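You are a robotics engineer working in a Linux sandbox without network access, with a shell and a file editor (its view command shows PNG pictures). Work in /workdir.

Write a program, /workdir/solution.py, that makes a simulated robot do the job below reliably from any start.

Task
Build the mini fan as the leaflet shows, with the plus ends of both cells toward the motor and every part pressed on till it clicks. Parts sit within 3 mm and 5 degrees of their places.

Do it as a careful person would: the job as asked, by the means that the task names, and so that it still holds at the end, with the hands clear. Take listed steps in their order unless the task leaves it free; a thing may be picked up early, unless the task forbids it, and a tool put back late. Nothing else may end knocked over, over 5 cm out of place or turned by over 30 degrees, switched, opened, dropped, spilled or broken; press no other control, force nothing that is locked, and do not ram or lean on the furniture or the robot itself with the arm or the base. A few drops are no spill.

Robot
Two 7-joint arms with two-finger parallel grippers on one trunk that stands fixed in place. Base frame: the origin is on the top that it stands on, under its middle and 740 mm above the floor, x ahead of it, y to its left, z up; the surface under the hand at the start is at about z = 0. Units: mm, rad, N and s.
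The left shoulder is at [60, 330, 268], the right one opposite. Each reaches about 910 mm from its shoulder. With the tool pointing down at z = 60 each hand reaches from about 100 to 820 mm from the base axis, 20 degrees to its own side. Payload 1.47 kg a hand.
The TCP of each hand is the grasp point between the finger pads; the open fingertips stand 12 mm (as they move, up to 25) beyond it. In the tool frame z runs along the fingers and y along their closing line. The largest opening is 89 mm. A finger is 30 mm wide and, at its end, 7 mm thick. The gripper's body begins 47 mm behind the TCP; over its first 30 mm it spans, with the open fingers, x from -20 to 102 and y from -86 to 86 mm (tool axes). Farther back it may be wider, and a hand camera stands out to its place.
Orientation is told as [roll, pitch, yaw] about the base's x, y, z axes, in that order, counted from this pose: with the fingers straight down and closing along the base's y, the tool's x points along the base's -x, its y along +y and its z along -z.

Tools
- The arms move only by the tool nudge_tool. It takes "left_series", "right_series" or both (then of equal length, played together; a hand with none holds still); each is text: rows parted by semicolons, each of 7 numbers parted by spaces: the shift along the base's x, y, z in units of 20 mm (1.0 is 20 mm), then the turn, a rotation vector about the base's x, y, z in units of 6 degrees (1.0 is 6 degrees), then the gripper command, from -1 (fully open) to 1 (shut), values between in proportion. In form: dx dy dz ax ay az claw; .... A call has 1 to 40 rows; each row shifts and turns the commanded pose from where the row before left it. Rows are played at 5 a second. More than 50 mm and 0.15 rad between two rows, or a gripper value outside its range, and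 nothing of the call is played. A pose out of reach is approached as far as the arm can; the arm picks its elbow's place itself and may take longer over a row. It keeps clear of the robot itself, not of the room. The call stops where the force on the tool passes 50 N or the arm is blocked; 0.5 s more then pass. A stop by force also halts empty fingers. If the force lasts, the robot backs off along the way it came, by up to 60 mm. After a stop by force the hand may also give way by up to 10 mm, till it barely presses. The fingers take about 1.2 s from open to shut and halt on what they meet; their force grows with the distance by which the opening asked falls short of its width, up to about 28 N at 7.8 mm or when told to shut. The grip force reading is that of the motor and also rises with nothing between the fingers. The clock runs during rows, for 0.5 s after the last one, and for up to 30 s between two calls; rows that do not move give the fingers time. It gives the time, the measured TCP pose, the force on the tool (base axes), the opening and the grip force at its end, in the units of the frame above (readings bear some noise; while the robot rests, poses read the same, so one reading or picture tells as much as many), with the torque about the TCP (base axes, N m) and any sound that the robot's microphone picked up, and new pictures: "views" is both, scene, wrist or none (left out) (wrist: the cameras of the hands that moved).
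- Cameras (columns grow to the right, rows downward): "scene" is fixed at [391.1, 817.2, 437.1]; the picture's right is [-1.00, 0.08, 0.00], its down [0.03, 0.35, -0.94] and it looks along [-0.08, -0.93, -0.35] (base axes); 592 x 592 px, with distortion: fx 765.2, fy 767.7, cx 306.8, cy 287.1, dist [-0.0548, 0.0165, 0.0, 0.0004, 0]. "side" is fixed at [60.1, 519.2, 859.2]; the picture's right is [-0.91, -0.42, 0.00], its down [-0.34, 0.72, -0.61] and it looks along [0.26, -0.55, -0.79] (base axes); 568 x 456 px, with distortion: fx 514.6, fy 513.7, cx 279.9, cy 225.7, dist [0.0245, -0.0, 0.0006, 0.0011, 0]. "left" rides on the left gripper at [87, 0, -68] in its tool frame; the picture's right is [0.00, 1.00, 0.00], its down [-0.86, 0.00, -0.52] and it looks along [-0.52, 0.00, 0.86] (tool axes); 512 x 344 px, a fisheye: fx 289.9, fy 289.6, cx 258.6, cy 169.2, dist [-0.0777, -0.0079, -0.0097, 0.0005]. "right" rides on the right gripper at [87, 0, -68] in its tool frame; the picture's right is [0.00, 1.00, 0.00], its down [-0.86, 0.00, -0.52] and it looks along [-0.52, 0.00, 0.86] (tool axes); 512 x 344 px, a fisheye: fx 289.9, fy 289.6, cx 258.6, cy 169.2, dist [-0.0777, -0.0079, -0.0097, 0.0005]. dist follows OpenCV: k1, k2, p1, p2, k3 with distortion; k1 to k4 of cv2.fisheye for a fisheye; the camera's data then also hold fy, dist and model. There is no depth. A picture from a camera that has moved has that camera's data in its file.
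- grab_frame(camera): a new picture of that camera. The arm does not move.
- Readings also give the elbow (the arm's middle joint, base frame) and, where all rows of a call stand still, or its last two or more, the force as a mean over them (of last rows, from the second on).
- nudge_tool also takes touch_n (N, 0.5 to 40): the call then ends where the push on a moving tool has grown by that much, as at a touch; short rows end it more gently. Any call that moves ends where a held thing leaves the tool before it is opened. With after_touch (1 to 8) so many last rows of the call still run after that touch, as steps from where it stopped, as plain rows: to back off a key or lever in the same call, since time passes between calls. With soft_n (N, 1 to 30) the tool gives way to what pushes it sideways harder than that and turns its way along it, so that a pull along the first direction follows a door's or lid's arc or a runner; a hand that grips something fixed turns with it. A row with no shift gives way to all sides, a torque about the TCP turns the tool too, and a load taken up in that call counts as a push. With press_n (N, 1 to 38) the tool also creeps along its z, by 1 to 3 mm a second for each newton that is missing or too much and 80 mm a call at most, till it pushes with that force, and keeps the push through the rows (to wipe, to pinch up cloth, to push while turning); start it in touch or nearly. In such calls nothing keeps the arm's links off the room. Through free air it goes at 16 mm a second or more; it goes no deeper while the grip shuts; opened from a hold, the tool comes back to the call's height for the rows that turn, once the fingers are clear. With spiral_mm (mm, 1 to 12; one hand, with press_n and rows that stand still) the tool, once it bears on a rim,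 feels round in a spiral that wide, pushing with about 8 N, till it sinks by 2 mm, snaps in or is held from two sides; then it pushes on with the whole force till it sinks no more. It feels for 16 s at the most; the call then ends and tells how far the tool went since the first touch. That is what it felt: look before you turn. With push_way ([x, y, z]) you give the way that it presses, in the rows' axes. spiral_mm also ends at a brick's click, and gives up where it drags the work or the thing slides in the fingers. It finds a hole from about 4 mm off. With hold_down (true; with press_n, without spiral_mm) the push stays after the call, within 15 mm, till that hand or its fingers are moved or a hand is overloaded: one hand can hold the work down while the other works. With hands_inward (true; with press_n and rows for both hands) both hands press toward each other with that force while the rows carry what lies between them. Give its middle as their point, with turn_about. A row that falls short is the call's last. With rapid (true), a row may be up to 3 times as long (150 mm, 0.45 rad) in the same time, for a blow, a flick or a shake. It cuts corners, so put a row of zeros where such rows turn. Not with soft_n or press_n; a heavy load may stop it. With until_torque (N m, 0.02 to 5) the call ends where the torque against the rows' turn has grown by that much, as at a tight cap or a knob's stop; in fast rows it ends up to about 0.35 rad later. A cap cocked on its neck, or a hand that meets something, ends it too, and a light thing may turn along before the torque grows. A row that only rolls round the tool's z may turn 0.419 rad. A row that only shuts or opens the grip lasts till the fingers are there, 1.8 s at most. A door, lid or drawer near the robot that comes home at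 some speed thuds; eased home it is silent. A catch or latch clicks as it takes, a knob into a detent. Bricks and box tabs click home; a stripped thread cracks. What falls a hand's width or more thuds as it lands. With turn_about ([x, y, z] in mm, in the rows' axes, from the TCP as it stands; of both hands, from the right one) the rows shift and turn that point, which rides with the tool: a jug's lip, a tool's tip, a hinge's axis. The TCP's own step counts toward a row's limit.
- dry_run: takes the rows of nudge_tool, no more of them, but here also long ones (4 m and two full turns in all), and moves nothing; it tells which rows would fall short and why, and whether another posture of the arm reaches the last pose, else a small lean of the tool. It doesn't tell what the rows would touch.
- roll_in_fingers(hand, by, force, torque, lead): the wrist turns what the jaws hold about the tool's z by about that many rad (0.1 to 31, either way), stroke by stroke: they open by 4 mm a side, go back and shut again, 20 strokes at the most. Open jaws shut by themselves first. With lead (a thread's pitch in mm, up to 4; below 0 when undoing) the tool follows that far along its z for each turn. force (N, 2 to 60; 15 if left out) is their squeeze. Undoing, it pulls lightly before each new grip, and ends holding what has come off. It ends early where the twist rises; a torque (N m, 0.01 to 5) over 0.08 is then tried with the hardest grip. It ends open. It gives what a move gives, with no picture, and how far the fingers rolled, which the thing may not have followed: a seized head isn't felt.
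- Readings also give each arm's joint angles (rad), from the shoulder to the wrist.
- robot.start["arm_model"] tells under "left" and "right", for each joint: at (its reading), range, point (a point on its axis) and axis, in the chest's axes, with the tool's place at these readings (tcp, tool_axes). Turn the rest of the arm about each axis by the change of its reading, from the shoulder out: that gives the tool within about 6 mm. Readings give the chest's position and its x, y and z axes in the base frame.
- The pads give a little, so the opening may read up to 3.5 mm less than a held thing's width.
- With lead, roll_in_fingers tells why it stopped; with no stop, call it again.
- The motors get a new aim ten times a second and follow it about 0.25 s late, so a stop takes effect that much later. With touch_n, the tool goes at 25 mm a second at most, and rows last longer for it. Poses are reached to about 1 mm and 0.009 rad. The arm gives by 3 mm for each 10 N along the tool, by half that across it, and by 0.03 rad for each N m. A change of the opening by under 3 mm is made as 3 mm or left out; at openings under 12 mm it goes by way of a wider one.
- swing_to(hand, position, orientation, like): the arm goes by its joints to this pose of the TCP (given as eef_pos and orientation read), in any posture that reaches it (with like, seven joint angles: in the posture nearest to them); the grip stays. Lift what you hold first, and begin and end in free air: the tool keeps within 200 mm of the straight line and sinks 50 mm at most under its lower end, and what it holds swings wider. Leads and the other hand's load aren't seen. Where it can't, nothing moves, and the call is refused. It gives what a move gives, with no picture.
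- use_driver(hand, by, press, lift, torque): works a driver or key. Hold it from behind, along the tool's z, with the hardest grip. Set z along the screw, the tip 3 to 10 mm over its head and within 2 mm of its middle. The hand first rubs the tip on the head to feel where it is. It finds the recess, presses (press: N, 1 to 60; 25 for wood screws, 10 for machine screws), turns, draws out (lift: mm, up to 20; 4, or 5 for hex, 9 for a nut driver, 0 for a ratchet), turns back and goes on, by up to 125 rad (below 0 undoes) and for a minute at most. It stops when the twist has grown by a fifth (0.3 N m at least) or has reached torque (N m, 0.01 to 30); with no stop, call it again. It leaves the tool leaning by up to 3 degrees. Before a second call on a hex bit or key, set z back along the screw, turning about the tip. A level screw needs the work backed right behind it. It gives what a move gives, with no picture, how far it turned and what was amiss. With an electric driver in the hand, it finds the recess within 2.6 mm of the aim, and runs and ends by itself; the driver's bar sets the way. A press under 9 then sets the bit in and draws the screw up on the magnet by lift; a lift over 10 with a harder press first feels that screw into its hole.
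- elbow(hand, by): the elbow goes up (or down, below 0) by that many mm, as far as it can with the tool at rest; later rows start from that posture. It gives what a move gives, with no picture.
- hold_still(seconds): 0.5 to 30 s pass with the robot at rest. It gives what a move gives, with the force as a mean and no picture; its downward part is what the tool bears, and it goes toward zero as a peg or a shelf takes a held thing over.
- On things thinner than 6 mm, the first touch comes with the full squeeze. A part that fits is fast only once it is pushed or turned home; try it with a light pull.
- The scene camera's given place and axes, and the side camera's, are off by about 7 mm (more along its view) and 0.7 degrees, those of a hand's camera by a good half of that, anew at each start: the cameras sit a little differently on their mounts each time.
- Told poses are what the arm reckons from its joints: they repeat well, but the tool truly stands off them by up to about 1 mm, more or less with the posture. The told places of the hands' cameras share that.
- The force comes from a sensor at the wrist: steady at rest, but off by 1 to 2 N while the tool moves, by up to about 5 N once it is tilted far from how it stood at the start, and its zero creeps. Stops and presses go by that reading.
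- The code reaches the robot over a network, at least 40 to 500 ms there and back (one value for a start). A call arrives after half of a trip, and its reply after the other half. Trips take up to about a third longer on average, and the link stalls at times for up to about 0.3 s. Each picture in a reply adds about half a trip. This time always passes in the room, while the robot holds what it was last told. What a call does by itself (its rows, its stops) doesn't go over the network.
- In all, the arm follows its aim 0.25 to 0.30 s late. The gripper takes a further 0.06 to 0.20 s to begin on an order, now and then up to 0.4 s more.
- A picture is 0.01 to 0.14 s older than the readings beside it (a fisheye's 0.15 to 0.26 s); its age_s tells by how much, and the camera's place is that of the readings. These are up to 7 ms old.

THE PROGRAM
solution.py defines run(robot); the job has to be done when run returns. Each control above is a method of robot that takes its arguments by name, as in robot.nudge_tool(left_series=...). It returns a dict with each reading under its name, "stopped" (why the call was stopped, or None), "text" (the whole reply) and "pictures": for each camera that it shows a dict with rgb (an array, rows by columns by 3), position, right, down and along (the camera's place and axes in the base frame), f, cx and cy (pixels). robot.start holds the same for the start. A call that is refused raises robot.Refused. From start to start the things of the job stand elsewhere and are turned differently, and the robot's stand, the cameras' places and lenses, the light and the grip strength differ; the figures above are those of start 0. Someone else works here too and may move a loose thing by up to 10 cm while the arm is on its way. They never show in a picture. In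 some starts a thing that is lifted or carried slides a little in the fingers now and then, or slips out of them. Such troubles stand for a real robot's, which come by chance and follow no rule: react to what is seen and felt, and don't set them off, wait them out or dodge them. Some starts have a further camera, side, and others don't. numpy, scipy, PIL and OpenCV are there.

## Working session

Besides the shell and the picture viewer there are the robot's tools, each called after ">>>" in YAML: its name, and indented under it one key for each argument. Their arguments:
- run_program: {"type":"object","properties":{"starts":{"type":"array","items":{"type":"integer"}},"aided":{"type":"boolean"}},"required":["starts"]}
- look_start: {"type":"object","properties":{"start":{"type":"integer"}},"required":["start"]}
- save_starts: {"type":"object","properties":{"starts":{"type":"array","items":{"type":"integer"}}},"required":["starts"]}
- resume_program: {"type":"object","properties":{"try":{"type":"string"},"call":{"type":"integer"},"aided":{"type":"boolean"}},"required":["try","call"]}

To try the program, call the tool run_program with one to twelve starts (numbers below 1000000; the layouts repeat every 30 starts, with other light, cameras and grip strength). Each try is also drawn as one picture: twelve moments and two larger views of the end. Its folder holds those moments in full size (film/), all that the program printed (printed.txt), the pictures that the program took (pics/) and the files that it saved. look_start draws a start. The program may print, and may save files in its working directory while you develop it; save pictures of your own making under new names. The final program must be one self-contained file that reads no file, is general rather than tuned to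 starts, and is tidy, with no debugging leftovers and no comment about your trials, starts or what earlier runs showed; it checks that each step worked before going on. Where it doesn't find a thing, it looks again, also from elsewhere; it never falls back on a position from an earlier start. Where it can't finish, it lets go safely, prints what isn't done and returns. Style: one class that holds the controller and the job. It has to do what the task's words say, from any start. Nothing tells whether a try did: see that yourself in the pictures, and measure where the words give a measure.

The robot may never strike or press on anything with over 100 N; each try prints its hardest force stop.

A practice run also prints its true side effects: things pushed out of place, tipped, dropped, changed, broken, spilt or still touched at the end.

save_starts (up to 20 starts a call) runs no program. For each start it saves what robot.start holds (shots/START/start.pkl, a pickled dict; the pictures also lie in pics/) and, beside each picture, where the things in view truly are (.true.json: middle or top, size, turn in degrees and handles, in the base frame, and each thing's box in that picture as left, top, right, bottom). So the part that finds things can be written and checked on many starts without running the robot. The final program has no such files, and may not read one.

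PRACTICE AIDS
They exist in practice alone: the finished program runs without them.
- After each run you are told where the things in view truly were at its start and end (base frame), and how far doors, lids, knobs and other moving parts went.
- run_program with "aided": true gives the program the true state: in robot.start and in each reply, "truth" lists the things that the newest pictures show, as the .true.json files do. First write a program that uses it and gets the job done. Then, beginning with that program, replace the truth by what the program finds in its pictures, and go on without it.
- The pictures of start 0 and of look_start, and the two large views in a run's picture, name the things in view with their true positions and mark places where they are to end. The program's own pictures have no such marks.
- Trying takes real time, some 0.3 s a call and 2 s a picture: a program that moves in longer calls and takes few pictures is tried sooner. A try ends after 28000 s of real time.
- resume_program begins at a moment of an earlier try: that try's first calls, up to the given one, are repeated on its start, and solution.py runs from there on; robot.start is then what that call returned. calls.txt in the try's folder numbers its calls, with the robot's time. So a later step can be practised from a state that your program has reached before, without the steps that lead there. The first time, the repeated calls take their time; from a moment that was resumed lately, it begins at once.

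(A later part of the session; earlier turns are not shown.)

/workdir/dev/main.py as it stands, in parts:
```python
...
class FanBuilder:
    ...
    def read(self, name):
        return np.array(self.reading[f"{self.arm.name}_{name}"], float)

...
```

```bash
cd /workdir && cp dev/main.py solution.py && wc -l solution.py && python -c "import ast;ast.parse(open('solution.py').read())" && sed -n 1,420p solution.py
```

```text
1104 solution.py
"""Builds the mini fan: motor, dish, propeller, cage, two cells and the cover go onto the stick.

Poses are 4 x 4 matrices in the base frame, in mm.  A hand's pose has its origin at the TCP, z up the
fingers, y along their closing line and x the way its camera looks.  The stick's pose has its origin
on the board under the middle of the cell holder and x toward the motor.  A part's pose has the
stick's axes once the part is home.
"""
import math
import re
from itertools import product
from types import SimpleNamespace as Record

import cv2
import numpy as np
from scipy.optimize import least_squares
from scipy.spatial.transform import Rotation

UP = np.array([0.0, 0.0, 1.0])


def frame(position=(0, 0, 0), turn=(0, 0, 0)):
    pose = np.eye(4)
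    pose[:3, :3], pose[:3, 3] = Rotation.from_rotvec(turn).as_matrix(), position
    return pose


def spin(angle):
    return frame(turn=angle * UP)


def placed(pose, points):
    return np.asarray(points, float) @ pose[:3, :3].T + pose[:3, 3]


def wrap(angle):
    return (angle + math.pi) % math.tau - math.pi


def heading(pose):
    """How far a pose is turned about the vertical, whatever its lean."""
    return math.atan2(pose[1, 0] - pose[0, 1], pose[0, 0] + pose[1, 1])


def tilt(pose):
    return math.acos(min(pose[2, 2], 1))


def shortest_turn(start, end):
    """The rotation vector that takes one unit vector to another."""
    axis = np.cross(start, end)
    return axis * math.atan2(np.linalg.norm(axis), start @ end) / max(np.linalg.norm(axis), 1e-9)


def rings(*levels, flats=99):
    """Points on level circles, each given as (radius, height), cut off by two flats."""
    angle = np.linspace(0, math.tau, 48, endpoint=False)
    return np.vstack([np.c_[r * np.cos(angle), np.clip(r * np.sin(angle), -flats, flats), np.full(48, z)]
                      for r, z in levels])


def corners(x, y, *heights):
    return np.array([[i * x, j * y, z] for z in heights for i, j in ((1, 1), (-1, 1), (-1, -1), (1, -1))], float)


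def grid(xs, ys, z):
    return np.array([[x, y, z] for x in xs for y in ys], float)


def kind_of_part(name, width, turns=(0, 180), **traits):
    usual = dict(grips=[(turn, width) for turn in turns], asides=[0], rests=[0], falls=[],
                 free=None, lid=None, spokes=None)
    return Record(name=name, width=width, **{**usual, **traits})


def add_fall(part, x, z, origin, second=0, **traits):
    """Notes a way in which a part may lie after a fall, with its x, its z and its origin so.

    It is described like a part of its own.  The hand that takes it over does so at x = second.
    """
    upright = np.eye(4)
    upright[:3] = np.c_[x, np.cross(z, x), z, origin]
    shapes = [(kind, colour, placed(upright, points)) for kind, colour, points in part.shapes]
    usual = dict(vars(part), shapes=shapes, rests=[0], lid=None, falls=[])
    part.falls.append(Record(upright=upright, second=second, **{**usual, **traits}))


# How far a fit may move a part, along and about its own axes.
LEVEL = (3, 3, 0.05, 0.002, 0.002, 0.1)
LOOSE = (10, 10, 10, 0.4, 0.4, 0.4)
SEATED = (1, 1, 2, 0.05, 0.1, 0.1)
HELD_BY_FLATS = (3, 0.5, 3, 0.004, 0.15, 0.004)
HELD_BY_RIM = (3, 2, 3, 0.04, 0.15, 0.15)

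# The parts, in the leaflet's order.
#   shapes: convex pieces of one colour: a solid's outline, a rib or a seam within it, a flat face or hole
#   blob: height, length and breadth of the first shape seen from above
#   lid: points on the closed top of a part whose outline is the same when it is upside down
#   rests: heights of the origin when the part lies level;  free: the axis that it is round about
#   spokes: the number of its spokes or blades, with the radius and height of a circle through them
#   grips: turns of the hand (degrees) with the width between the fingers;  asides: how far off the middle
#   tips, slack: the fingertips' height over the origin, and the part's play, when it is held
#   seat: its place on the stick;  entry: how far above that it first touches
#   guided: below this height it keeps its way by itself;  gentle: the most that it is pushed with till then
#   top, thumb: the height and the opening at which the fingertips press it home
ROUND = dict(turns=range(0, 360, 15), slack=HELD_BY_RIM)
CELL = dict(shapes=[("solid", "blue", rings((7, -25), (7, 14))[:, ::-1]),
                    ("solid", "grey", rings((7, 14), (7, 23.8))[:, ::-1]),
                    ("seam", "blue", rings((7, 14))[np.arange(7, -8, -1), ::-1])],
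            blob=(7, 42, 15), rests=[7], free=0, width=14, tips=-3.5, slack=HELD_BY_FLATS,
            grips=[(0, 14), (180, 14), (90, 50), (270, 50)], asides=range(-12, 13, 2),
            entry=14, guided=7.5, gentle=3.5, top=7, thumb=0)
PARTS = MOTOR, DISH, PROPELLER, CAGE, _, _, COVER = [
    kind_of_part("motor", seat=(115.5, -8, 3),
                 shapes=[("face", "grey", rings((10, 24), flats=7.2)),
                         ("solid", "warm", rings((9.9, 0), (9.9, 3), flats=7.7))],
                 blob=(24, 20, 15), width=15, tips=17, slack=HELD_BY_FLATS,
                 grips=[(0, 15), (180, 15), (90, 20), (270, 20)], asides=range(-10, 11, 5),
                 entry=13, guided=5, gentle=11, top=24.6, thumb=8),
    kind_of_part("dish", seat=(115.5, -8, 16),
                 shapes=[("solid", "pink", rings((29, 0), (29, 7.4), (25.7, 11.6))),
                         ("hole", "pink", corners(9.8, 7.75, 2.8)),
                         ("rib", "pink", corners(1.25, 4.5, 0, 2.8) + [0, 17, 0]),
                         ("rib", "pink", corners(1.25, 4.5, 0, 2.8) - [0, 17, 0])],
                 blob=(6, 60, 58), width=58, tips=2.5, **ROUND,
                 entry=12, guided=5, gentle=7, top=11.6, thumb=48),
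    kind_of_part("propeller", seat=(115.5, -8, 30),
                 shapes=[("solid", "teal", rings((22.9, 0.8), (22.9, 7)))], lid=grid(range(-2, 3), range(-2, 3), 10),
                 blob=(12, 47, 45), rests=[0, 10], free=2, spokes=(5, 16, 4), width=46, tips=1.8, **ROUND,
                 entry=7, guided=3.3, gentle=7, top=11, thumb=0),
    kind_of_part("cage", seat=(115.5, -8, 24),
                 shapes=[("solid", "warm", rings((29.7, 0), (29.7, 6), (29.6, 16), (20.6, 21.8)))],
                 blob=(10, 64, 60), free=2, spokes=(16, 14, 22), width=59, tips=2.5, **ROUND,
                 entry=5, guided=2.8, gentle=7, top=22, thumb=0),
    kind_of_part("first cell", seat=(28, 0, 19.3), **CELL),
    kind_of_part("second cell", seat=(-28, 0, 19.3), **CELL),
    kind_of_part("cover", seat=(0, 0, 9.9),
                 shapes=[("solid", "warm", corners(59.3, 13.05, 0, 18.8))],
                 lid=grid(range(-56, 57, 4), (-10, 0, 10), 18.8),
                 blob=(10, 122, 31), width=26, tips=6.2, slack=HELD_BY_FLATS, asides=range(-45, 46, 15),
                 entry=16, guided=3.3, gentle=6, top=19.6, thumb=0),
]
for can_roll, cap_roll, rest in (-0.5, -0.5, 10), (0, 0, 10), (0.5, 0.5, 10), (0, math.pi / 2, 7.7):
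    can = placed(frame([18.5, 0, 0], [can_roll, 0, 0]), corners(9.5, 7.2, 6.8))
    cap = placed(frame(turn=[cap_roll, 0, 0]), rings((10, 4), (10, 9), flats=7.7)[:, ::-1])
    add_fall(MOTOR, (0, 1, 0), (1, 0, 0), (4, 0, 0), shapes=[("face", "grey", can), ("solid", "warm", cap)],
             rests=[rest], free=0, width=18, grips=[(0, 18), (180, 17)], asides=range(0, 31, 6), tips=-5)
for round_part in DISH, PROPELLER, CAGE:
    add_fall(round_part, (0, -1, 0), (0, 0, -1), (0, 0, round_part.top))
add_fall(COVER, (1, 0, 0), (0, 0, -1), (0, 0, 18.8), second=-42)
add_fall(COVER, (-1, 0, 0), (0, 1, 0), (0, -10, 13.05), second=-42, width=20, grips=[(0, 20), (180, 20)],
         shapes=[("solid", "warm", corners(59.3, 10, 0, 26.1))])
SIGNS = np.array([[x, 0, 11.5] for x in (38.2, 17.87, -17.87, -38.2)])  # + and - in the cell holder
STICK = Record(middle=34, length=225, breadth=42, height=26, head=46)  # with its cradle; head: the finished guard
BOARD_THICKNESS = 25
TRUNK_FRONT = 70
FULL_OPENING = 88.7
OVERVIEWS = [(270, 60, 0), (270, 220, 0), (300, -80, 0), (420, 60, 0), (330, 60, math.pi)]  # x, y to the side, turn
MAP = np.stack(np.meshgrid(np.arange(-110., 580), np.arange(-520., 520), indexing="ij"), -1)  # 1 mm a cell


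class FanBuilder:
    def __init__(self, robot):
        self.robot = robot
        self.reading = robot.start
        self.arms = [Record(name=name, side=side, shoulder=np.array([60.0, 330 * side]), claw=-1, parked=False,
                            mount=np.zeros(6), floor=BOARD_THICKNESS, stick=None, glare=0)
                     for name, side in (("left", 1), ("right", -1))]
        self.sounds = []
        self.done = []
        self.askew = []
        self.held = None
        self.attempt = 0
        self.board = np.zeros(MAP.shape[:2], np.uint8)
        self.bumps = np.zeros(MAP.shape[:2])
        self.wide_view = None
        self.near_views = []

    # ------------------------------------------------------------------ moving

    def read(self, name):
        return np.array(self.reading[f"{self.arm.name}_{name}"], float)

    @property
    def pose(self):
        return frame(self.read("eef_pos"), Rotation.from_euler("xyz", self.read("orientation")).as_rotvec())

    def call(self, control, **arguments):
        """Works a control, and keeps the readings and the sounds of its reply."""
        reply = getattr(self.robot, control)(**arguments)
        if "left_eef_pos" in reply:
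            self.reading = reply
        for line in reply["text"].splitlines():
            if line.startswith("heard"):
                self.sounds += re.findall("snap|pop", line)
        return reply

    def clicked(self):
        return self.sounds.count("snap") > self.sounds.count("pop")

    @staticmethod
    def fingertip(opening):
        """How far the fingertips stand beyond the TCP."""
        return math.sqrt(55 ** 2 - (opening / 2 - 8.9) ** 2) - 30

    def bearing(self, point):
        """The way from the shoulder to a point, counted toward the other arm."""
        x, y = point[:2] - self.arm.shoulder
        return math.atan2(-self.arm.side * y, x)

    def wrist(self, pose):
        """The last joint's angle at this pose, with the elbow straight up."""
        return wrap(self.bearing(pose[:3, 3]) - math.pi + self.arm.side * heading(pose))

    def rows(self, start, end, step=30, turn_step=0.13):
        """Rows for a straight way between two poses, turning the way round that the wrist allows."""
        turn = wrap(heading(end) - heading(start))
        if abs(turn) > 0.3:
            drift = self.bearing(end[:3, 3]) - self.bearing(start[:3, 3])
            wrist = self.read("joint angles")[6] + drift + self.arm.side * turn
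            if abs(wrist) > math.pi:
                turn -= self.arm.side * math.copysign(math.tau, wrist)
        lean, last = (Rotation.from_matrix((spin(-heading(p)) @ p)[:3, :3]).as_rotvec() for p in (start, end))
        shift = end[:3, 3] - start[:3, 3]
        count = 1 + int(max(np.linalg.norm(shift) / step, (abs(turn) + np.linalg.norm(last - lean)) / turn_step))
        t = np.linspace(0, 1, count + 1)[:, None]
        way = Rotation.from_rotvec((heading(start) + t * turn) * UP) * Rotation.from_rotvec(lean + t * (last - lean))
        return [np.r_[shift / count, turn] for turn in (way[1:] * way[:-1].inv()).as_rotvec()]

    def series(self, rows):
        units = np.array([20] * 3 + [math.radians(6)] * 3)
        text = ";".join(" ".join(f"{value:.5f}" for value in (*(row / units), self.arm.claw)) for row in rows)
        return {f"{self.arm.name}_series": text}

    def play(self, rows, **options):
        """Plays rows; False if they were stopped."""
        for first in range(0, len(rows), 40):
            if self.call("nudge_tool", **self.series(rows[first:first + 40]), **options)["stopped"]:
                return False
        return True

    def shift(self, by):
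        return self.play([np.r_[by, 0, 0, 0]])

    def move(self, target, step=30, **options):
        """Goes straight to a pose and comes to rest; False if a touch or the loss of the load cut it short."""
        for _ in range(2):
            if self.play(self.rows(self.pose, target, step) + [np.zeros(6)] * 2, **options):
                return True
            if options or self.held:
                return False
        raise RuntimeError(f"the {self.arm.name} arm is blocked")

    def land(self, target):
        """Eases the hand to a pose and takes out what error is left; False if a touch stopped it well short."""
        unhindered = self.move(target, step=10, touch_n=6)
        for _ in range(2 * unhindered):
            error = target[:3, 3] - self.pose[:3, 3]
            if np.abs(error).max() < 0.5 or np.linalg.norm(error) > 4:
                break
            self.shift(error)
        return np.linalg.norm(target[:3, 3] - self.pose[:3, 3]) < 3.5

    def rise(self, height, step=20):
        """Goes straight up until the TCP is at least this far over the board."""
        lack = self.arm.floor + height - self.pose[2, 3]
        return lack < 1 or self.move(frame(lack * UP) @ self.pose, step)

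    def grip(self, opening):
        self.arm.claw = max(1 - 2 * opening / FULL_OPENING, -1)
        self.shift(np.zeros(3))

    def in_reach(self, *poses):
        rows = [row for start, end in zip((self.pose, *poses), poses) for row in self.rows(start, end, 60, 0.6)]
        return "fall short" not in self.call("dry_run", **self.series(rows))["text"]

    def posture(self, pose):
        """The joint angles, roughly, that put the hand at a pose with the elbow straight up."""
        wrist, sideways = placed(pose, 250 * UP), 1 - pose[2, 2]
        bearing, elbow = self.bearing(wrist), 2.3 + 0.3 * sideways
        shoulder = (np.linalg.norm(wrist[:2] - self.arm.shoulder) - 450) / 280 + 0.6 * sideways
        forearm = Rotation.from_euler("ZY", [-self.arm.side * bearing, min(shoulder + elbow - math.pi, -0.3)])
        roll, bend, twist = (forearm.inv() * Rotation.from_matrix(pose[:3, :3])).as_euler("ZYZ")
        return [bearing, shoulder, 0, elbow, self.arm.side * roll, bend, wrap(self.arm.side * twist - math.pi)]

    def swing(self, target):
        """Takes the hand to a pose high over the board by the joints; the elbow stays up, clear of the walls."""
        self.rise(135)
        if self.pose[0, 3] < TRUNK_FRONT:
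            self.move(self.stand([TRUNK_FRONT + 80, self.pose[1, 3]], 135, heading(self.pose)))
        orientation = Rotation.from_matrix(target[:3, :3]).as_euler("xyz")
        try:
            reply = self.call("swing_to", hand=self.arm.name, position=target[:3, 3].tolist(),
                              orientation=orientation.tolist(), like=self.posture(target))
        except self.robot.Refused:
            self.move(target)
        else:
            if reply["stopped"] and not self.held:
                raise RuntimeError(f"the {self.arm.name} arm is blocked")

    def stand(self, xy, height, yaw):
        """An upright pose over a place, kept clear of the arm's own column."""
        out = np.asarray(xy[:2], float) - self.arm.shoulder
        out *= max(1, 235 / np.linalg.norm(out))
        return frame([*(self.arm.shoulder + out), self.arm.floor + height], yaw * UP)

    def park(self):
        """Goes up, clear of the leaflet, and out to the side."""
        if self.arm.parked:
            return
        self.rise(110)
        high = self.pose
        high[0, 3], high[2, 3] = min(high[0, 3], 400), max(high[2, 3], 345)
        self.move(high, step=45)
        self.swing(frame([290, 480 * self.arm.side, 345], self.arm.side * math.pi / 2 * UP))
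        self.arm.parked = True

    def use(self, arm):
        if arm is not self.arm:
            self.park()
        self.arm = arm
        if arm.parked:
            arm.parked = False
            self.overview()

    # ------------------------------------------------------------------ seeing

    def look(self):
        self.call("hold_still", seconds=0.5)
        return self.view_of(self.call("grab_frame", camera=self.arm.name)["pictures"][self.arm.name])

    def view_of(self, picture):
        """A picture with its camera and its colours, which are balanced on the green of the board."""
        rgb = picture["rgb"].astype(np.float32)
        soft = cv2.GaussianBlur(rgb, (0, 0), 0.8) + 8
        r, g, b = np.moveaxis(soft, 2, 0)
        clipped = (g > 252) & (r < g - 12) & (b < r)  # the board, where it is too bright for the camera
        g[clipped] = np.maximum(g, 1.62 * np.sqrt(r * b))[clipped]
        red, blue = np.log(r / g), np.log(b / g)
        green = (red < -0.2) & (blue < -0.15) & (g > 60)
        light = soft.max(2) / 165
        if green.mean() > 0.02:
            red -= np.median(red[green]) + 0.45
            blue -= np.median(blue[green]) + 0.52
            light *= 165 / np.median(g[green])
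        tint, hue = np.hypot(red, blue), np.degrees(np.arctan2(blue, red))

        def sector(low, high, least):
            return (hue > low) & (hue < high) & (tint > least)

        def strong(image, share):
            return image > share * cv2.dilate(image, np.ones((15, 15)))

        masks = dict(board=sector(-143, -120, 0.25) | clipped, teal=sector(-180, -144, 0.3),
                     pink=sector(5, 50, 0.25) | sector(5, 70, 0.12) & (r > 252),
                     warm=sector(-100, -25, 0.45) & (light > 0.28),
                     blue=sector(95, 170, 0.25) & strong(b - r, 0.25),
                     grey=strong(light * (tint < 0.17), 0.56) & (light > 0.42))
        told = np.eye(4)
        told[:3] = np.c_[picture["right"], picture["down"], picture["along"], picture["position"]]
        view = Record(rgb=rgb, masks={name: mask.astype(np.float32) for name, mask in masks.items()},
                      glare=clipped.sum() / (masks["board"].sum() + 1),
                      told=told, arm=self.arm, hand=self.pose, dist=picture["dist"],
                      f=np.array([picture["f"], picture["fy"]]), centre=np.array([picture["cx"], picture["cy"]]))
        for part in self.done:  # a fitted part counts neither for nor against another of its colour
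            _, colour, points = part.shapes[0]
            hull = cv2.convexHull(self.project(view, placed(self.seat(part), 1.1 * points)).astype(np.int32))
            cv2.polylines(cv2.fillConvexPoly(view.masks[colour], hull, 0.5), [hull], True, 0.5, thickness=7)
        return view

    @staticmethod
    def camera(view):
        return view.told @ frame(view.arm.mount[:3], view.arm.mount[3:])

    def project(self, view, points):
        seen = placed(np.linalg.inv(self.camera(view)), points)
        radius = np.maximum(np.hypot(seen[..., 0], seen[..., 1]), 1e-9)
        angle = np.arctan2(radius, seen[..., 2])
        bent = np.where(angle < 1.05, angle * np.polyval([*view.dist[::-1], 1], angle ** 2), 9)
        return view.centre + view.f * seen[..., :2] * (bent / radius)[..., None]

    @staticmethod
    def in_view(view, pixels):
        return ((pixels > 5) & (pixels < np.array(view.rgb.shape[1::-1]) - 6)).all(1)

    @staticmethod
    def sample(image, pixels):
        return cv2.remap(image, pixels.astype(np.float32), None, cv2.INTER_LINEAR)

    def plan(self, view, image, height):
        """An image of a view laid out on the map, for things at this height over the board."""
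        points = np.dstack([MAP, np.full(MAP.shape[:2], view.arm.floor + height)])
        return self.sample(image, self.project(view, points))

    @staticmethod
    def blobs(mask):
        """Middle, length, breadth and heading of each patch on the map."""
        for contour in cv2.findContours(mask.astype(np.uint8), cv2.RETR_EXTERNAL, cv2.CHAIN_APPROX_SIMPLE)[0]:
            box = cv2.boxPoints(cv2.minAreaRect(contour))[:, ::-1] + MAP[0, 0]
            short, long = sorted((box[1] - box[0], box[2] - box[1]), key=np.linalg.norm)
            yield Record(xy=box.mean(0), length=np.linalg.norm(long) + 1, breadth=np.linalg.norm(short) + 1,
                         yaw=math.atan2(long[1], long[0]))

    @staticmethod
    def on_map(image, points):
        cell = np.clip(np.rint(np.asarray(points)[..., :2] - MAP[0, 0]), 0, np.array(image.shape) - 1).astype(int)
        return image[cell[..., 0], cell[..., 1]]

    def bare(self, views):
        """The places on the map where the board is bare, by the first view that shows them."""
        seen = np.zeros(MAP.shape[:2])
        for view in views:
            seen = np.where(seen > 0.99, seen, self.plan(view, 1 + view.masks["board"], 0))
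        return cv2.morphologyEx(cv2.medianBlur((seen > 1.5).astype(np.uint8), 3), cv2.MORPH_OPEN, np.ones((7, 7)))

    def room(self, views):
        """For each place on the map, how far round it the board is bare."""
        return cv2.distanceTransform(self.bare(views), cv2.DIST_L2, 3)

    def free_spot(self, views, near, radius):
```

```bash
cd /workdir && sed -n 420,800p solution.py
```

```text
    def free_spot(self, views, near, radius):
        cost = np.linalg.norm(MAP - near[:2], axis=2) + 50 * np.maximum(radius - self.room(views), 0)
        cost += 5 * np.maximum(np.abs(np.linalg.norm(MAP - self.arm.shoulder, axis=2) - 420) - 170, 0)
        return MAP[np.unravel_index(cost.argmin(), cost.shape)]

    def overview(self, number=0):
        x, y, yaw = OVERVIEWS[number]
        self.swing(frame([x, y * self.arm.side, 300], yaw * UP))
        self.grip(FULL_OPENING)
        self.wide_view = self.look()

    # ------------------------------------------------------------------ the stick and the cameras

    def sight_stick(self, view):
        """The stick's rough pose: the long thing on the board, with its white switch toward the motor."""
        contours = cv2.findContours(self.bare([view]), cv2.RETR_EXTERNAL, cv2.CHAIN_APPROX_SIMPLE)[0]
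        if not contours:
            return None
        hull = cv2.convexHull(max(contours, key=cv2.contourArea))
        board = cv2.fillConvexPoly(np.zeros_like(self.board), hull, 1)
        cv2.fillConvexPoly(self.board, cv2.convexHull(cv2.findNonZero(self.board | board)), 1)
        things = cv2.erode(board, np.ones((9, 9))) & (self.plan(view, view.masks["board"], 8) < 0.5)
        white = cv2.blur(self.plan(view, view.masks["grey"] * view.rgb.mean(2), 14), (9, 9))
        for blob in self.blobs(cv2.morphologyEx(things, cv2.MORPH_OPEN, np.ones((5, 5)))):
            if abs(blob.length - STICK.length) < 30 and abs(blob.breadth - STICK.breadth) < 20:
                poses = [frame([*blob.xy, self.arm.floor], yaw * UP) @ frame([-STICK.middle, 0, 0])
                         for yaw in (blob.yaw, blob.yaw + math.pi)]
                switch = [[x, y, 0] for x in range(67, 88, 2) for y in (-4, 0, 4)]
                return max(poses, key=lambda pose: self.on_map(white, placed(pose, switch)).max())
        return None

    def signs(self, view, reach):
        """The signs of the cell holder that a view shows, as (view, sign, pixel), sought this far round."""
        signs = SIGNS[2 * sum(part.free == 0 for part in self.done):]
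        if not len(signs):
            return []
        scale = 3
        half = np.array([reach + 48, reach + 12]) * scale
        cells = np.stack(np.indices(2 * half + 1), -1)

        def pixels(cells):
            points = np.concatenate([(cells - half) / scale, np.full_like(cells[..., :1], SIGNS[0, 2], float)], -1)
            return self.project(view, placed(self.arm.stick, points))

        image = self.sample(view.rgb.mean(2), pixels(cells))
        disc = cv2.getStructuringElement(cv2.MORPH_ELLIPSE, (6 * scale + 1,) * 2)
        spots = cv2.morphologyEx(cv2.GaussianBlur(image, (0, 0), 1), cv2.MORPH_TOPHAT, disc)
        spots = cv2.GaussianBlur(spots, (0, 0), 1.3 * scale) - cv2.GaussianBlur(spots, (0, 0), 3 * scale)
        spots = cv2.dilate(np.sqrt(np.maximum(spots, 0)), np.ones((5, 5)))
        n, matches = reach * scale, []
        for angle in np.radians(np.linspace(-reach, reach, 11) / 4):
            pattern = np.rint(placed(spin(angle), signs)[:, :2] * scale).astype(int) + half
            score = sum(spots[i - n:i + n + 1, j - n:j + n + 1] for i, j in pattern)
            matches.append((score.max(), pattern + np.unravel_index(score.argmax(), score.shape) - n))
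        found = []
        for sign, middle in zip(signs, max(matches, key=lambda match: match[0])[1]):
            for _ in range(4):
                distance = np.linalg.norm(cells - middle, axis=2) / scale
                inner, rim = distance <= 4, (distance > 4) & (distance < 5.2)
                slope = np.dstack([cells - middle, np.ones(image.shape)])
                rest = image - slope @ np.linalg.lstsq(slope[rim], image[rim], rcond=None)[0]
                peak = rest[inner].max()
                weight = np.maximum(rest[inner] - 0.3 * peak, 1e-9)
                middle = weight @ cells[inner] / weight.sum()
            if peak > max(20, 6 * rest[rim].std()):
                found.append((view, sign, pixels(middle)))
        return found

    def adjust(self, signs, stick_play, mount_play):
        """Moves the stick, and the camera on its mount, until the signs lie where they were seen."""
        arm, stick, mount = self.arm, self.arm.stick, self.arm.mount
        play = np.r_[stick_play * np.array([1, 1, 0.01]), mount_play * np.array([1, 1, 1.5, 0.002, 0.002, 0.002])]

        def errors(change):
            x, y, yaw, *rest = change * play
            arm.stick, arm.mount = stick @ frame([x, y, 0], yaw * UP), mount + rest
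            misses = [self.project(view, placed(arm.stick, sign)) - pixel for view, sign, pixel in signs]
            return np.r_[np.ravel(misses) / 0.3, change]

        misses = errors(least_squares(errors, np.zeros(9), loss="soft_l1").x)[:-9] * 0.3
        return np.linalg.norm(misses.reshape(-1, 2), axis=1)

    def touch(self, xy):
        """The height at which the fingertips meet something at a place; None if they don't."""
        opening, yaw, height = 30, self.arm.side * math.pi / 2, None
        self.swing(self.stand(xy, 135, yaw))
        self.grip(opening)
        self.move(self.stand(xy, self.fingertip(opening) + 30, yaw))
        self.move(self.stand(xy, self.fingertip(opening) + 6, yaw), step=4, touch_n=5)
        self.shift(2 * UP)
        idle = self.read("contact_force")
        for _ in range(25):
            self.shift(-1.2 * UP)
            if self.read("contact_force")[2] - idle[2] > 3:
                height = self.pose[2, 3] - self.fingertip(opening)
                break
        self.rise(100)
        self.grip(FULL_OPENING)
        return height

    def feel_board(self, near):
        """Takes the board's height from a touch, once a look has shown that nothing else lay under the hand."""
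        views = [self.wide_view]
        for _ in range(5):
            spot = self.free_spot(views, near, 45)
            height = self.touch(spot)
            views.insert(0, self.look())
            if height is not None and self.on_map(self.room(views), spot) > 34:
                self.arm.floor = height
                return
        raise RuntimeError("the board was not felt")

    def calibrate(self):
        """Finds the board's height, the stick and the camera's place on the hand."""
        arm = self.arm
        for number in range(len(OVERVIEWS)):
            if number:
                self.overview(number)
            arm.stick, arm.glare = self.sight_stick(self.wide_view), self.wide_view.glare
            if arm.stick is None:
                continue
            self.feel_board(placed(arm.stick, [-40 * arm.side, 70, 0]))
            arm.stick[2, 3] = arm.floor
            signs = []
            for turn, ahead, height in ((90, 40, 95), (180, 55, 90), (180, 15, 47), (90, 20, 47),
                                        (0, 15, 47), (0, 55, 90)):
                pose = arm.stick @ spin(math.pi / 2 + arm.side * math.radians(turn)) @ frame([ahead, 0, height])
                self.move(pose, step=45)
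                signs += self.signs(self.look(), 18 if len(signs) < 7 else 8)
                if signs:
                    stick, arm.mount = arm.stick, np.zeros(6)
                    misses = self.adjust(signs, 20, 4)
            if signs and np.sum(misses < 1) >= 15:
                self.adjust([sign for sign, miss in zip(signs, misses) if miss < 1.5], 20, 4)
                return
            arm.mount = np.zeros(6)
        raise RuntimeError("the stick was not found")

    def inspect(self, part):
        """Looks at the stick near a part's seat, and follows it where it has shifted in its cradle."""
        self.rise(100)
        self.grip(FULL_OPENING)
        self.move(self.stand(placed(self.arm.stick, [0.55 * part.seat[0], 0, 0]), 105, self.arm.side * math.pi / 2))
        view, before = self.look(), self.arm.stick
        signs = self.signs(view, 3)
        if len(signs) > 1 and self.adjust(signs, 0.6, 0).max() > 1.5:
            self.arm.stick = before
        return view

    # ------------------------------------------------------------------ finding parts

    def outline(self, view, shapes, pose):
        """For each shape: its colour, points on its visible edge, their pixels and their outward directions."""
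        local = np.linalg.inv(self.camera(view)) @ pose

        def straight(points):
            seen = placed(local, points)
            return (seen[:, :2] / np.maximum(seen[:, 2:], 1) * view.f).astype(np.float32)

        whole = cv2.convexHull(straight(np.vstack([points for _, _, points in shapes])))
        for kind, colour, points in shapes:
            if kind in ("face", "hole") and local[:3, 2] @ local[:3, 3] > 0:
                continue
            hull = cv2.convexHull(straight(points), returnPoints=False)[:, 0]
            loop = points if kind == "seam" else points[np.r_[hull, hull[0]]]
            run = np.r_[0, np.cumsum(np.linalg.norm(np.diff(straight(loop), axis=0), axis=1))]
            at = np.linspace(0, run[-1], int(np.clip(run[-1] / 3, 24, 120)), endpoint=False)
            edge, onward = (np.stack([np.interp(s, run, values) for values in loop.T], 1) for s in (at, at + 0.1))
            pixels = self.project(view, placed(pose, edge))
            along = self.project(view, placed(pose, onward)) - pixels
            outward = along[:, ::-1] * [1, -1] / np.maximum(np.linalg.norm(along, axis=1), 1e-9)[:, None]
            keep = self.in_view(view, pixels)
            if kind == "solid":
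                keep &= [cv2.pointPolygonTest(whole, point, True) < 0.7 for point in straight(edge).tolist()]
            if keep.any():
                yield (kind, colour), edge[keep], pixels[keep], outward[keep] * (-1 if kind == "hole" else 1)

    def edges(self, view, colour, pixels, outward, reach):
        """How many pixels outward of each point its colour ends, and whether it does so clearly."""
        steps = np.arange(-reach - 3, reach + 3.1, 0.5)
        lines = pixels[:, None] + outward[:, None] * steps[:, None]
        inside, n = self.sample(view.masks[colour], lines), len(steps) - 12
        drop = sum(inside[:, 6 - k:6 - k + n] - inside[:, 6 + k:6 + k + n] for k in (1, 2, 3, 4)) / 4
        best, each = np.argmax(drop - 0.25 * np.abs(steps[6:-6]) / reach, axis=1), np.arange(len(pixels))
        across = self.sample(view.rgb, lines)[each[:, None], best[:, None] + np.arange(1, 12)]
        own = across[:, :4].mean(1) + 1
        change = own - across[:, -2:].mean(1)
        change -= 0.93 * own * ((change * own).sum(1) / (own * own).sum(1))[:, None]  # shading is no edge
        slope = np.maximum(np.einsum("nkc,nc->nk", -np.diff(across, axis=1), change), 0) ** 2 + 1e-6
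        return steps[best + 6] + slope @ np.arange(-2.25, 2.3, 0.5) / slope.sum(1), drop[each, best] > 0.5

    def fit(self, part, views, start, spread, reaches=(7, 5, 3, 3)):
        """The pose near a start at which a part's outline lies on the edges, and the share of it that does."""
        spread, change = np.array(spread, float), np.zeros(6)
        if part.free is not None:
            spread[3 + part.free] = 0.001
        prior, probes = np.diag(spread ** -2), np.array([0.1] * 3 + [0.002] * 3)

        def moved(by):
            return start @ frame(by[:3], by[3:])

        for reach in reaches:
            found, nearby = [], [moved(change + probe) for probe in np.diag(probes)]
            for view in views:
                for (kind, colour), edge, pixels, outward in self.outline(view, part.shapes, moved(change)):
                    shifts = self.project(view, np.stack([placed(pose, edge) for pose in nearby])) - pixels
                    found.append(((shifts * outward).sum(2).T / probes, np.full(len(edge), kind + colour),
                                  *self.edges(view, colour, pixels, outward, reach)))
            if not found:
                return start, 0
            slopes, shape, offset, clear = map(np.concatenate, zip(*found))
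            miss = offset
            for _ in range(6):
                weighted = slopes.T * (clear * 4 / (reach ** 2 + 25 * miss ** 2))
                step = np.linalg.solve(weighted @ slopes + prior, weighted @ offset - prior @ change)
                miss = offset - slopes @ step
            change += step
        good = clear & (np.abs(miss) < 1.4)
        names = {kind + colour for kind, colour, _ in part.shapes}
        return moved(change), sum(good[shape == name].mean() for name in set(shape)) / len(names)

    def seat(self, part):
        return self.arm.stick @ frame(part.seat)

    def surface(self, xy):
        """The height of the board, or of the table beside it."""
        return self.arm.floor - BOARD_THICKNESS * (self.on_map(self.board, xy) == 0)

    def far_edge(self):
        return MAP[self.board > 0][:, 0].max()

    def single_out(self, mask, blob, length, breadth):
        """Where one part lies in a patch that two touching parts have made."""
        places = MAP[mask & (np.linalg.norm(MAP - blob.xy, axis=2) < blob.length / 2)]
        body = grid(np.linspace(-0.45, 0.45, 9) * length, np.linspace(-0.3, 0.3, 3) * breadth, 0)
        options = []
        for yaw in np.radians(range(0, 180, 10)):
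            inner, outer = (self.on_map(mask, places[:, None] + placed(spin(yaw), points)[:, :2]).mean(1)
                            for points in (body, body * [1.4, 2.4, 1]))
            score = inner - 0.5 * outer
            options.append(Record(score=score.max(), xy=places[score.argmax()], yaw=yaw, length=length,
                                  breadth=breadth))
        return max(options, key=lambda option: option.score)

    def sight(self, part, view):
        """Patches in a view that may be the part; first the likeliest, or a cell that lies on the holder."""
        height, length, breadth = part.blob
        height += self.surface(MAP) - self.arm.floor
        colour, twins = part.shapes[0][1], part.free == 0
        mask = self.plan(view, view.masks[colour], height) > 0.51
        mask &= MAP[..., 0] < self.far_edge() + 45  # the leaflet's pictures stand behind the board
        if colour == "grey":
            mask &= cv2.dilate(self.plan(view, view.masks["blue"], height), np.ones((25, 25))) < 0.5
        ranked = []
        for blob in self.blobs(cv2.morphologyEx(mask.astype(np.uint8), cv2.MORPH_OPEN, np.ones((2, 2)))):
            if twins and 1.6 < blob.length * blob.breadth / length / breadth < 6:
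                blob = self.single_out(mask, blob, length, breadth)
            misfit = abs(math.log(blob.length / length)) + abs(math.log(blob.breadth / breadth))
            if misfit < 0.95:
                rank = misfit + self.over_stick(blob.xy) * (-1 if twins else 1)
                ranked.append((rank + 2 * (self.surface(blob.xy) < self.arm.floor), blob))
        return [blob for _, blob in sorted(ranked, key=lambda entry: entry[0])]

    def over_stick(self, xy):
        x, y = (xy - self.arm.stick[:2, 3]) @ self.arm.stick[:2, :2]
        return abs(x - STICK.middle) < STICK.length / 2 and abs(y) < STICK.breadth / 2 + 5

    def settle(self, part, views, start, floor):
        """Fits a part from a rough pose, level on its floor where that fits nearly as well."""
        pose, share = self.fit(part, views, start, LOOSE, (20, 14, 10, 7, 5, 3, 3))
        ahead = heading(self.arm.stick)
        if part.free == 2:
            pose = frame(pose[:3, 3], shortest_turn(UP, pose[:3, 2])) @ spin(ahead)
        elif part.free == 0:
            pose = frame(pose[:3, 3], heading(pose) * UP) @ frame(turn=[0, -math.asin(pose[2, 0]), 0])
        elif abs(part.shapes[0][2][:, 0].mean()) < 1 and math.cos(heading(pose) - ahead) < 0:
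            pose = pose @ spin(math.pi)
        for rest in part.rests:
            if tilt(pose) < 0.25 and abs(pose[2, 3] - floor - rest) < 4.5:
                level = self.fit(part, views, frame([*pose[:2, 3], floor + rest], heading(pose) * UP), LEVEL)
                if level[1] > share - 0.15:
                    return level
        return pose, share

    def match(self, part, views, blob):
        """The pose at which a part fits the patch that shows it best, and the share of its outline that fits."""
        floor, ahead = self.surface(blob.xy), heading(self.arm.stick)
        middle = part.shapes[0][2].mean(0) * [1, 1, 0]
        if part.free == 2:
            starts = [spin(ahead)] + [spin(ahead + k * math.pi / 2) @ frame(turn=[0.45, 0, 0]) for k in range(4)]
        else:
            turns = range(0, 360 if abs(middle[0]) > 1 else 180, 180 if blob.length > 2 * blob.breadth else 30)
            starts = [spin(blob.yaw + math.radians(turn)) @ frame(-middle) for turn in turns]
        base = frame([*blob.xy, floor + part.rests[-1]])
        return max((self.settle(part, views, base @ start, floor) for start in starts),
                   key=lambda result: result[1] + 0.1 * (part.free == 0 and tilt(result[0]) < 0.001))

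    def hollow(self, part, view, pose):
        """Whether a view shows the shade of a part's inside where its closed top should be."""
        pixels = self.project(view, placed(pose, part.lid))
        light = self.sample(view.rgb.max(2), pixels[None])[0, self.in_view(view, pixels)]
        return len(light) > 0 and light.min() < 0.65 * light.max()

    def locate(self, part, views, blob):
        """The way a part lies (itself, or one of its falls) and its pose; None where no outline fits."""
        found = []
        for lie in [part] + part.falls * (self.attempt > 0):
            pose, share = self.match(lie, views, blob)
            if share < (0.35 if lie is part and self.over_stick(blob.xy) else 0.5):
                continue
            if self.attempt > 0 and lie.lid is not None and self.hollow(lie, views[0], pose):
                continue
            found.append((share + 0.1 * (lie is part) + 0.2 * (tilt(pose) < 0.001), lie, pose))
        return max(found, key=lambda result: result[0])[1:] if found else None

    def viewpoint(self, xy, height, ahead=0):
        """A pose for a close look at a place; one that lies back by the trunk is looked at from in front."""
        if xy[0] > TRUNK_FRONT:
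            return self.stand(xy + [0, ahead * self.arm.side], height, self.arm.side * math.pi / 2)
        pose = self.stand([TRUNK_FRONT + 40, xy[1]], height + 45, 0)
        x, y = xy - pose[:2, 3]
        return pose @ spin(math.atan2(y, x))

    def survey(self, part, xy):
        """Locates a part from two close views of a place."""
        self.swing(self.viewpoint(xy, 120, ahead=min(85 - part.blob[1] / 2, 55)))
        above = self.look()
        blobs = [blob for blob in self.sight(part, above) if np.linalg.norm(blob.xy - xy) < 30]
        if not blobs:
            return None
        self.move(self.viewpoint(blobs[0].xy, 75))
        self.near_views = [above, self.look()]
        return self.locate(part, self.near_views, blobs[0])

    def effort(self, arm, xy):
        """How ill an arm suits a place: by its distance, a change of hands and a dazzled camera."""
        distance = np.linalg.norm(xy - arm.shoulder)
        return distance + 80 * (arm is not self.arm) + 700 * arm.glare * (arm.glare > 0.4) + 1000 * (distance > 650)

    def change_to(self, arm, part):
        if arm is not self.arm:
            self.use(arm)
            self.swing(self.stand(arm.stick[:2, 3], 135, arm.side * math.pi / 2))
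            self.inspect(part)

    def search(self, part, arms, overviews):
        """Looks for a part from these overviews (None: the last one), and closely with the best of these arms."""
        for number in overviews:
            if number is not None:
                self.overview(number)
            for blob in self.sight(part, self.wide_view)[:1 if number is None else 3]:
                self.change_to(min(arms, key=lambda arm: self.effort(arm, blob.xy)), part)
                found = self.survey(part, blob.xy)
                if found:
                    return found
        return None

    def find(self, part):
        """How and where a part lies; where it is hard to find, each hand searches by itself."""
        found = self.search(part, self.arms, [None] * (self.attempt == 0) + [0, 0, 1, 2])
        for arm in self.arms:
            if not found:
                self.change_to(arm, part)
                found = self.search(part, [arm], range(len(OVERVIEWS)))
        if not found:
            raise RuntimeError(f"the {part.name} was not found")
        return found

    # ------------------------------------------------------------------ taking and fitting parts

    def finger_points(self, opening):
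        """The corners and sides of both fingertips, in the hand's frame."""
        return np.array([[x, side * (opening / 2 + y), -self.fingertip(opening)]
                         for x in (-15, -7, 0, 7, 15) for y in (0, 8) for side in (1, -1)])

    def obstacles(self, xy):
        """A map of how badly things are in the fingertips' way round a place."""
        bare = self.bare(self.near_views)
        if self.on_map(self.board, xy):
            return self.bumps + cv2.morphologyEx(self.board & (1 - bare), cv2.MORPH_OPEN, np.ones((10, 10)))
        leaflet = np.maximum(MAP[..., 0] - xy[0] - 7, 0) * (xy[0] > self.far_edge() - 5)
```

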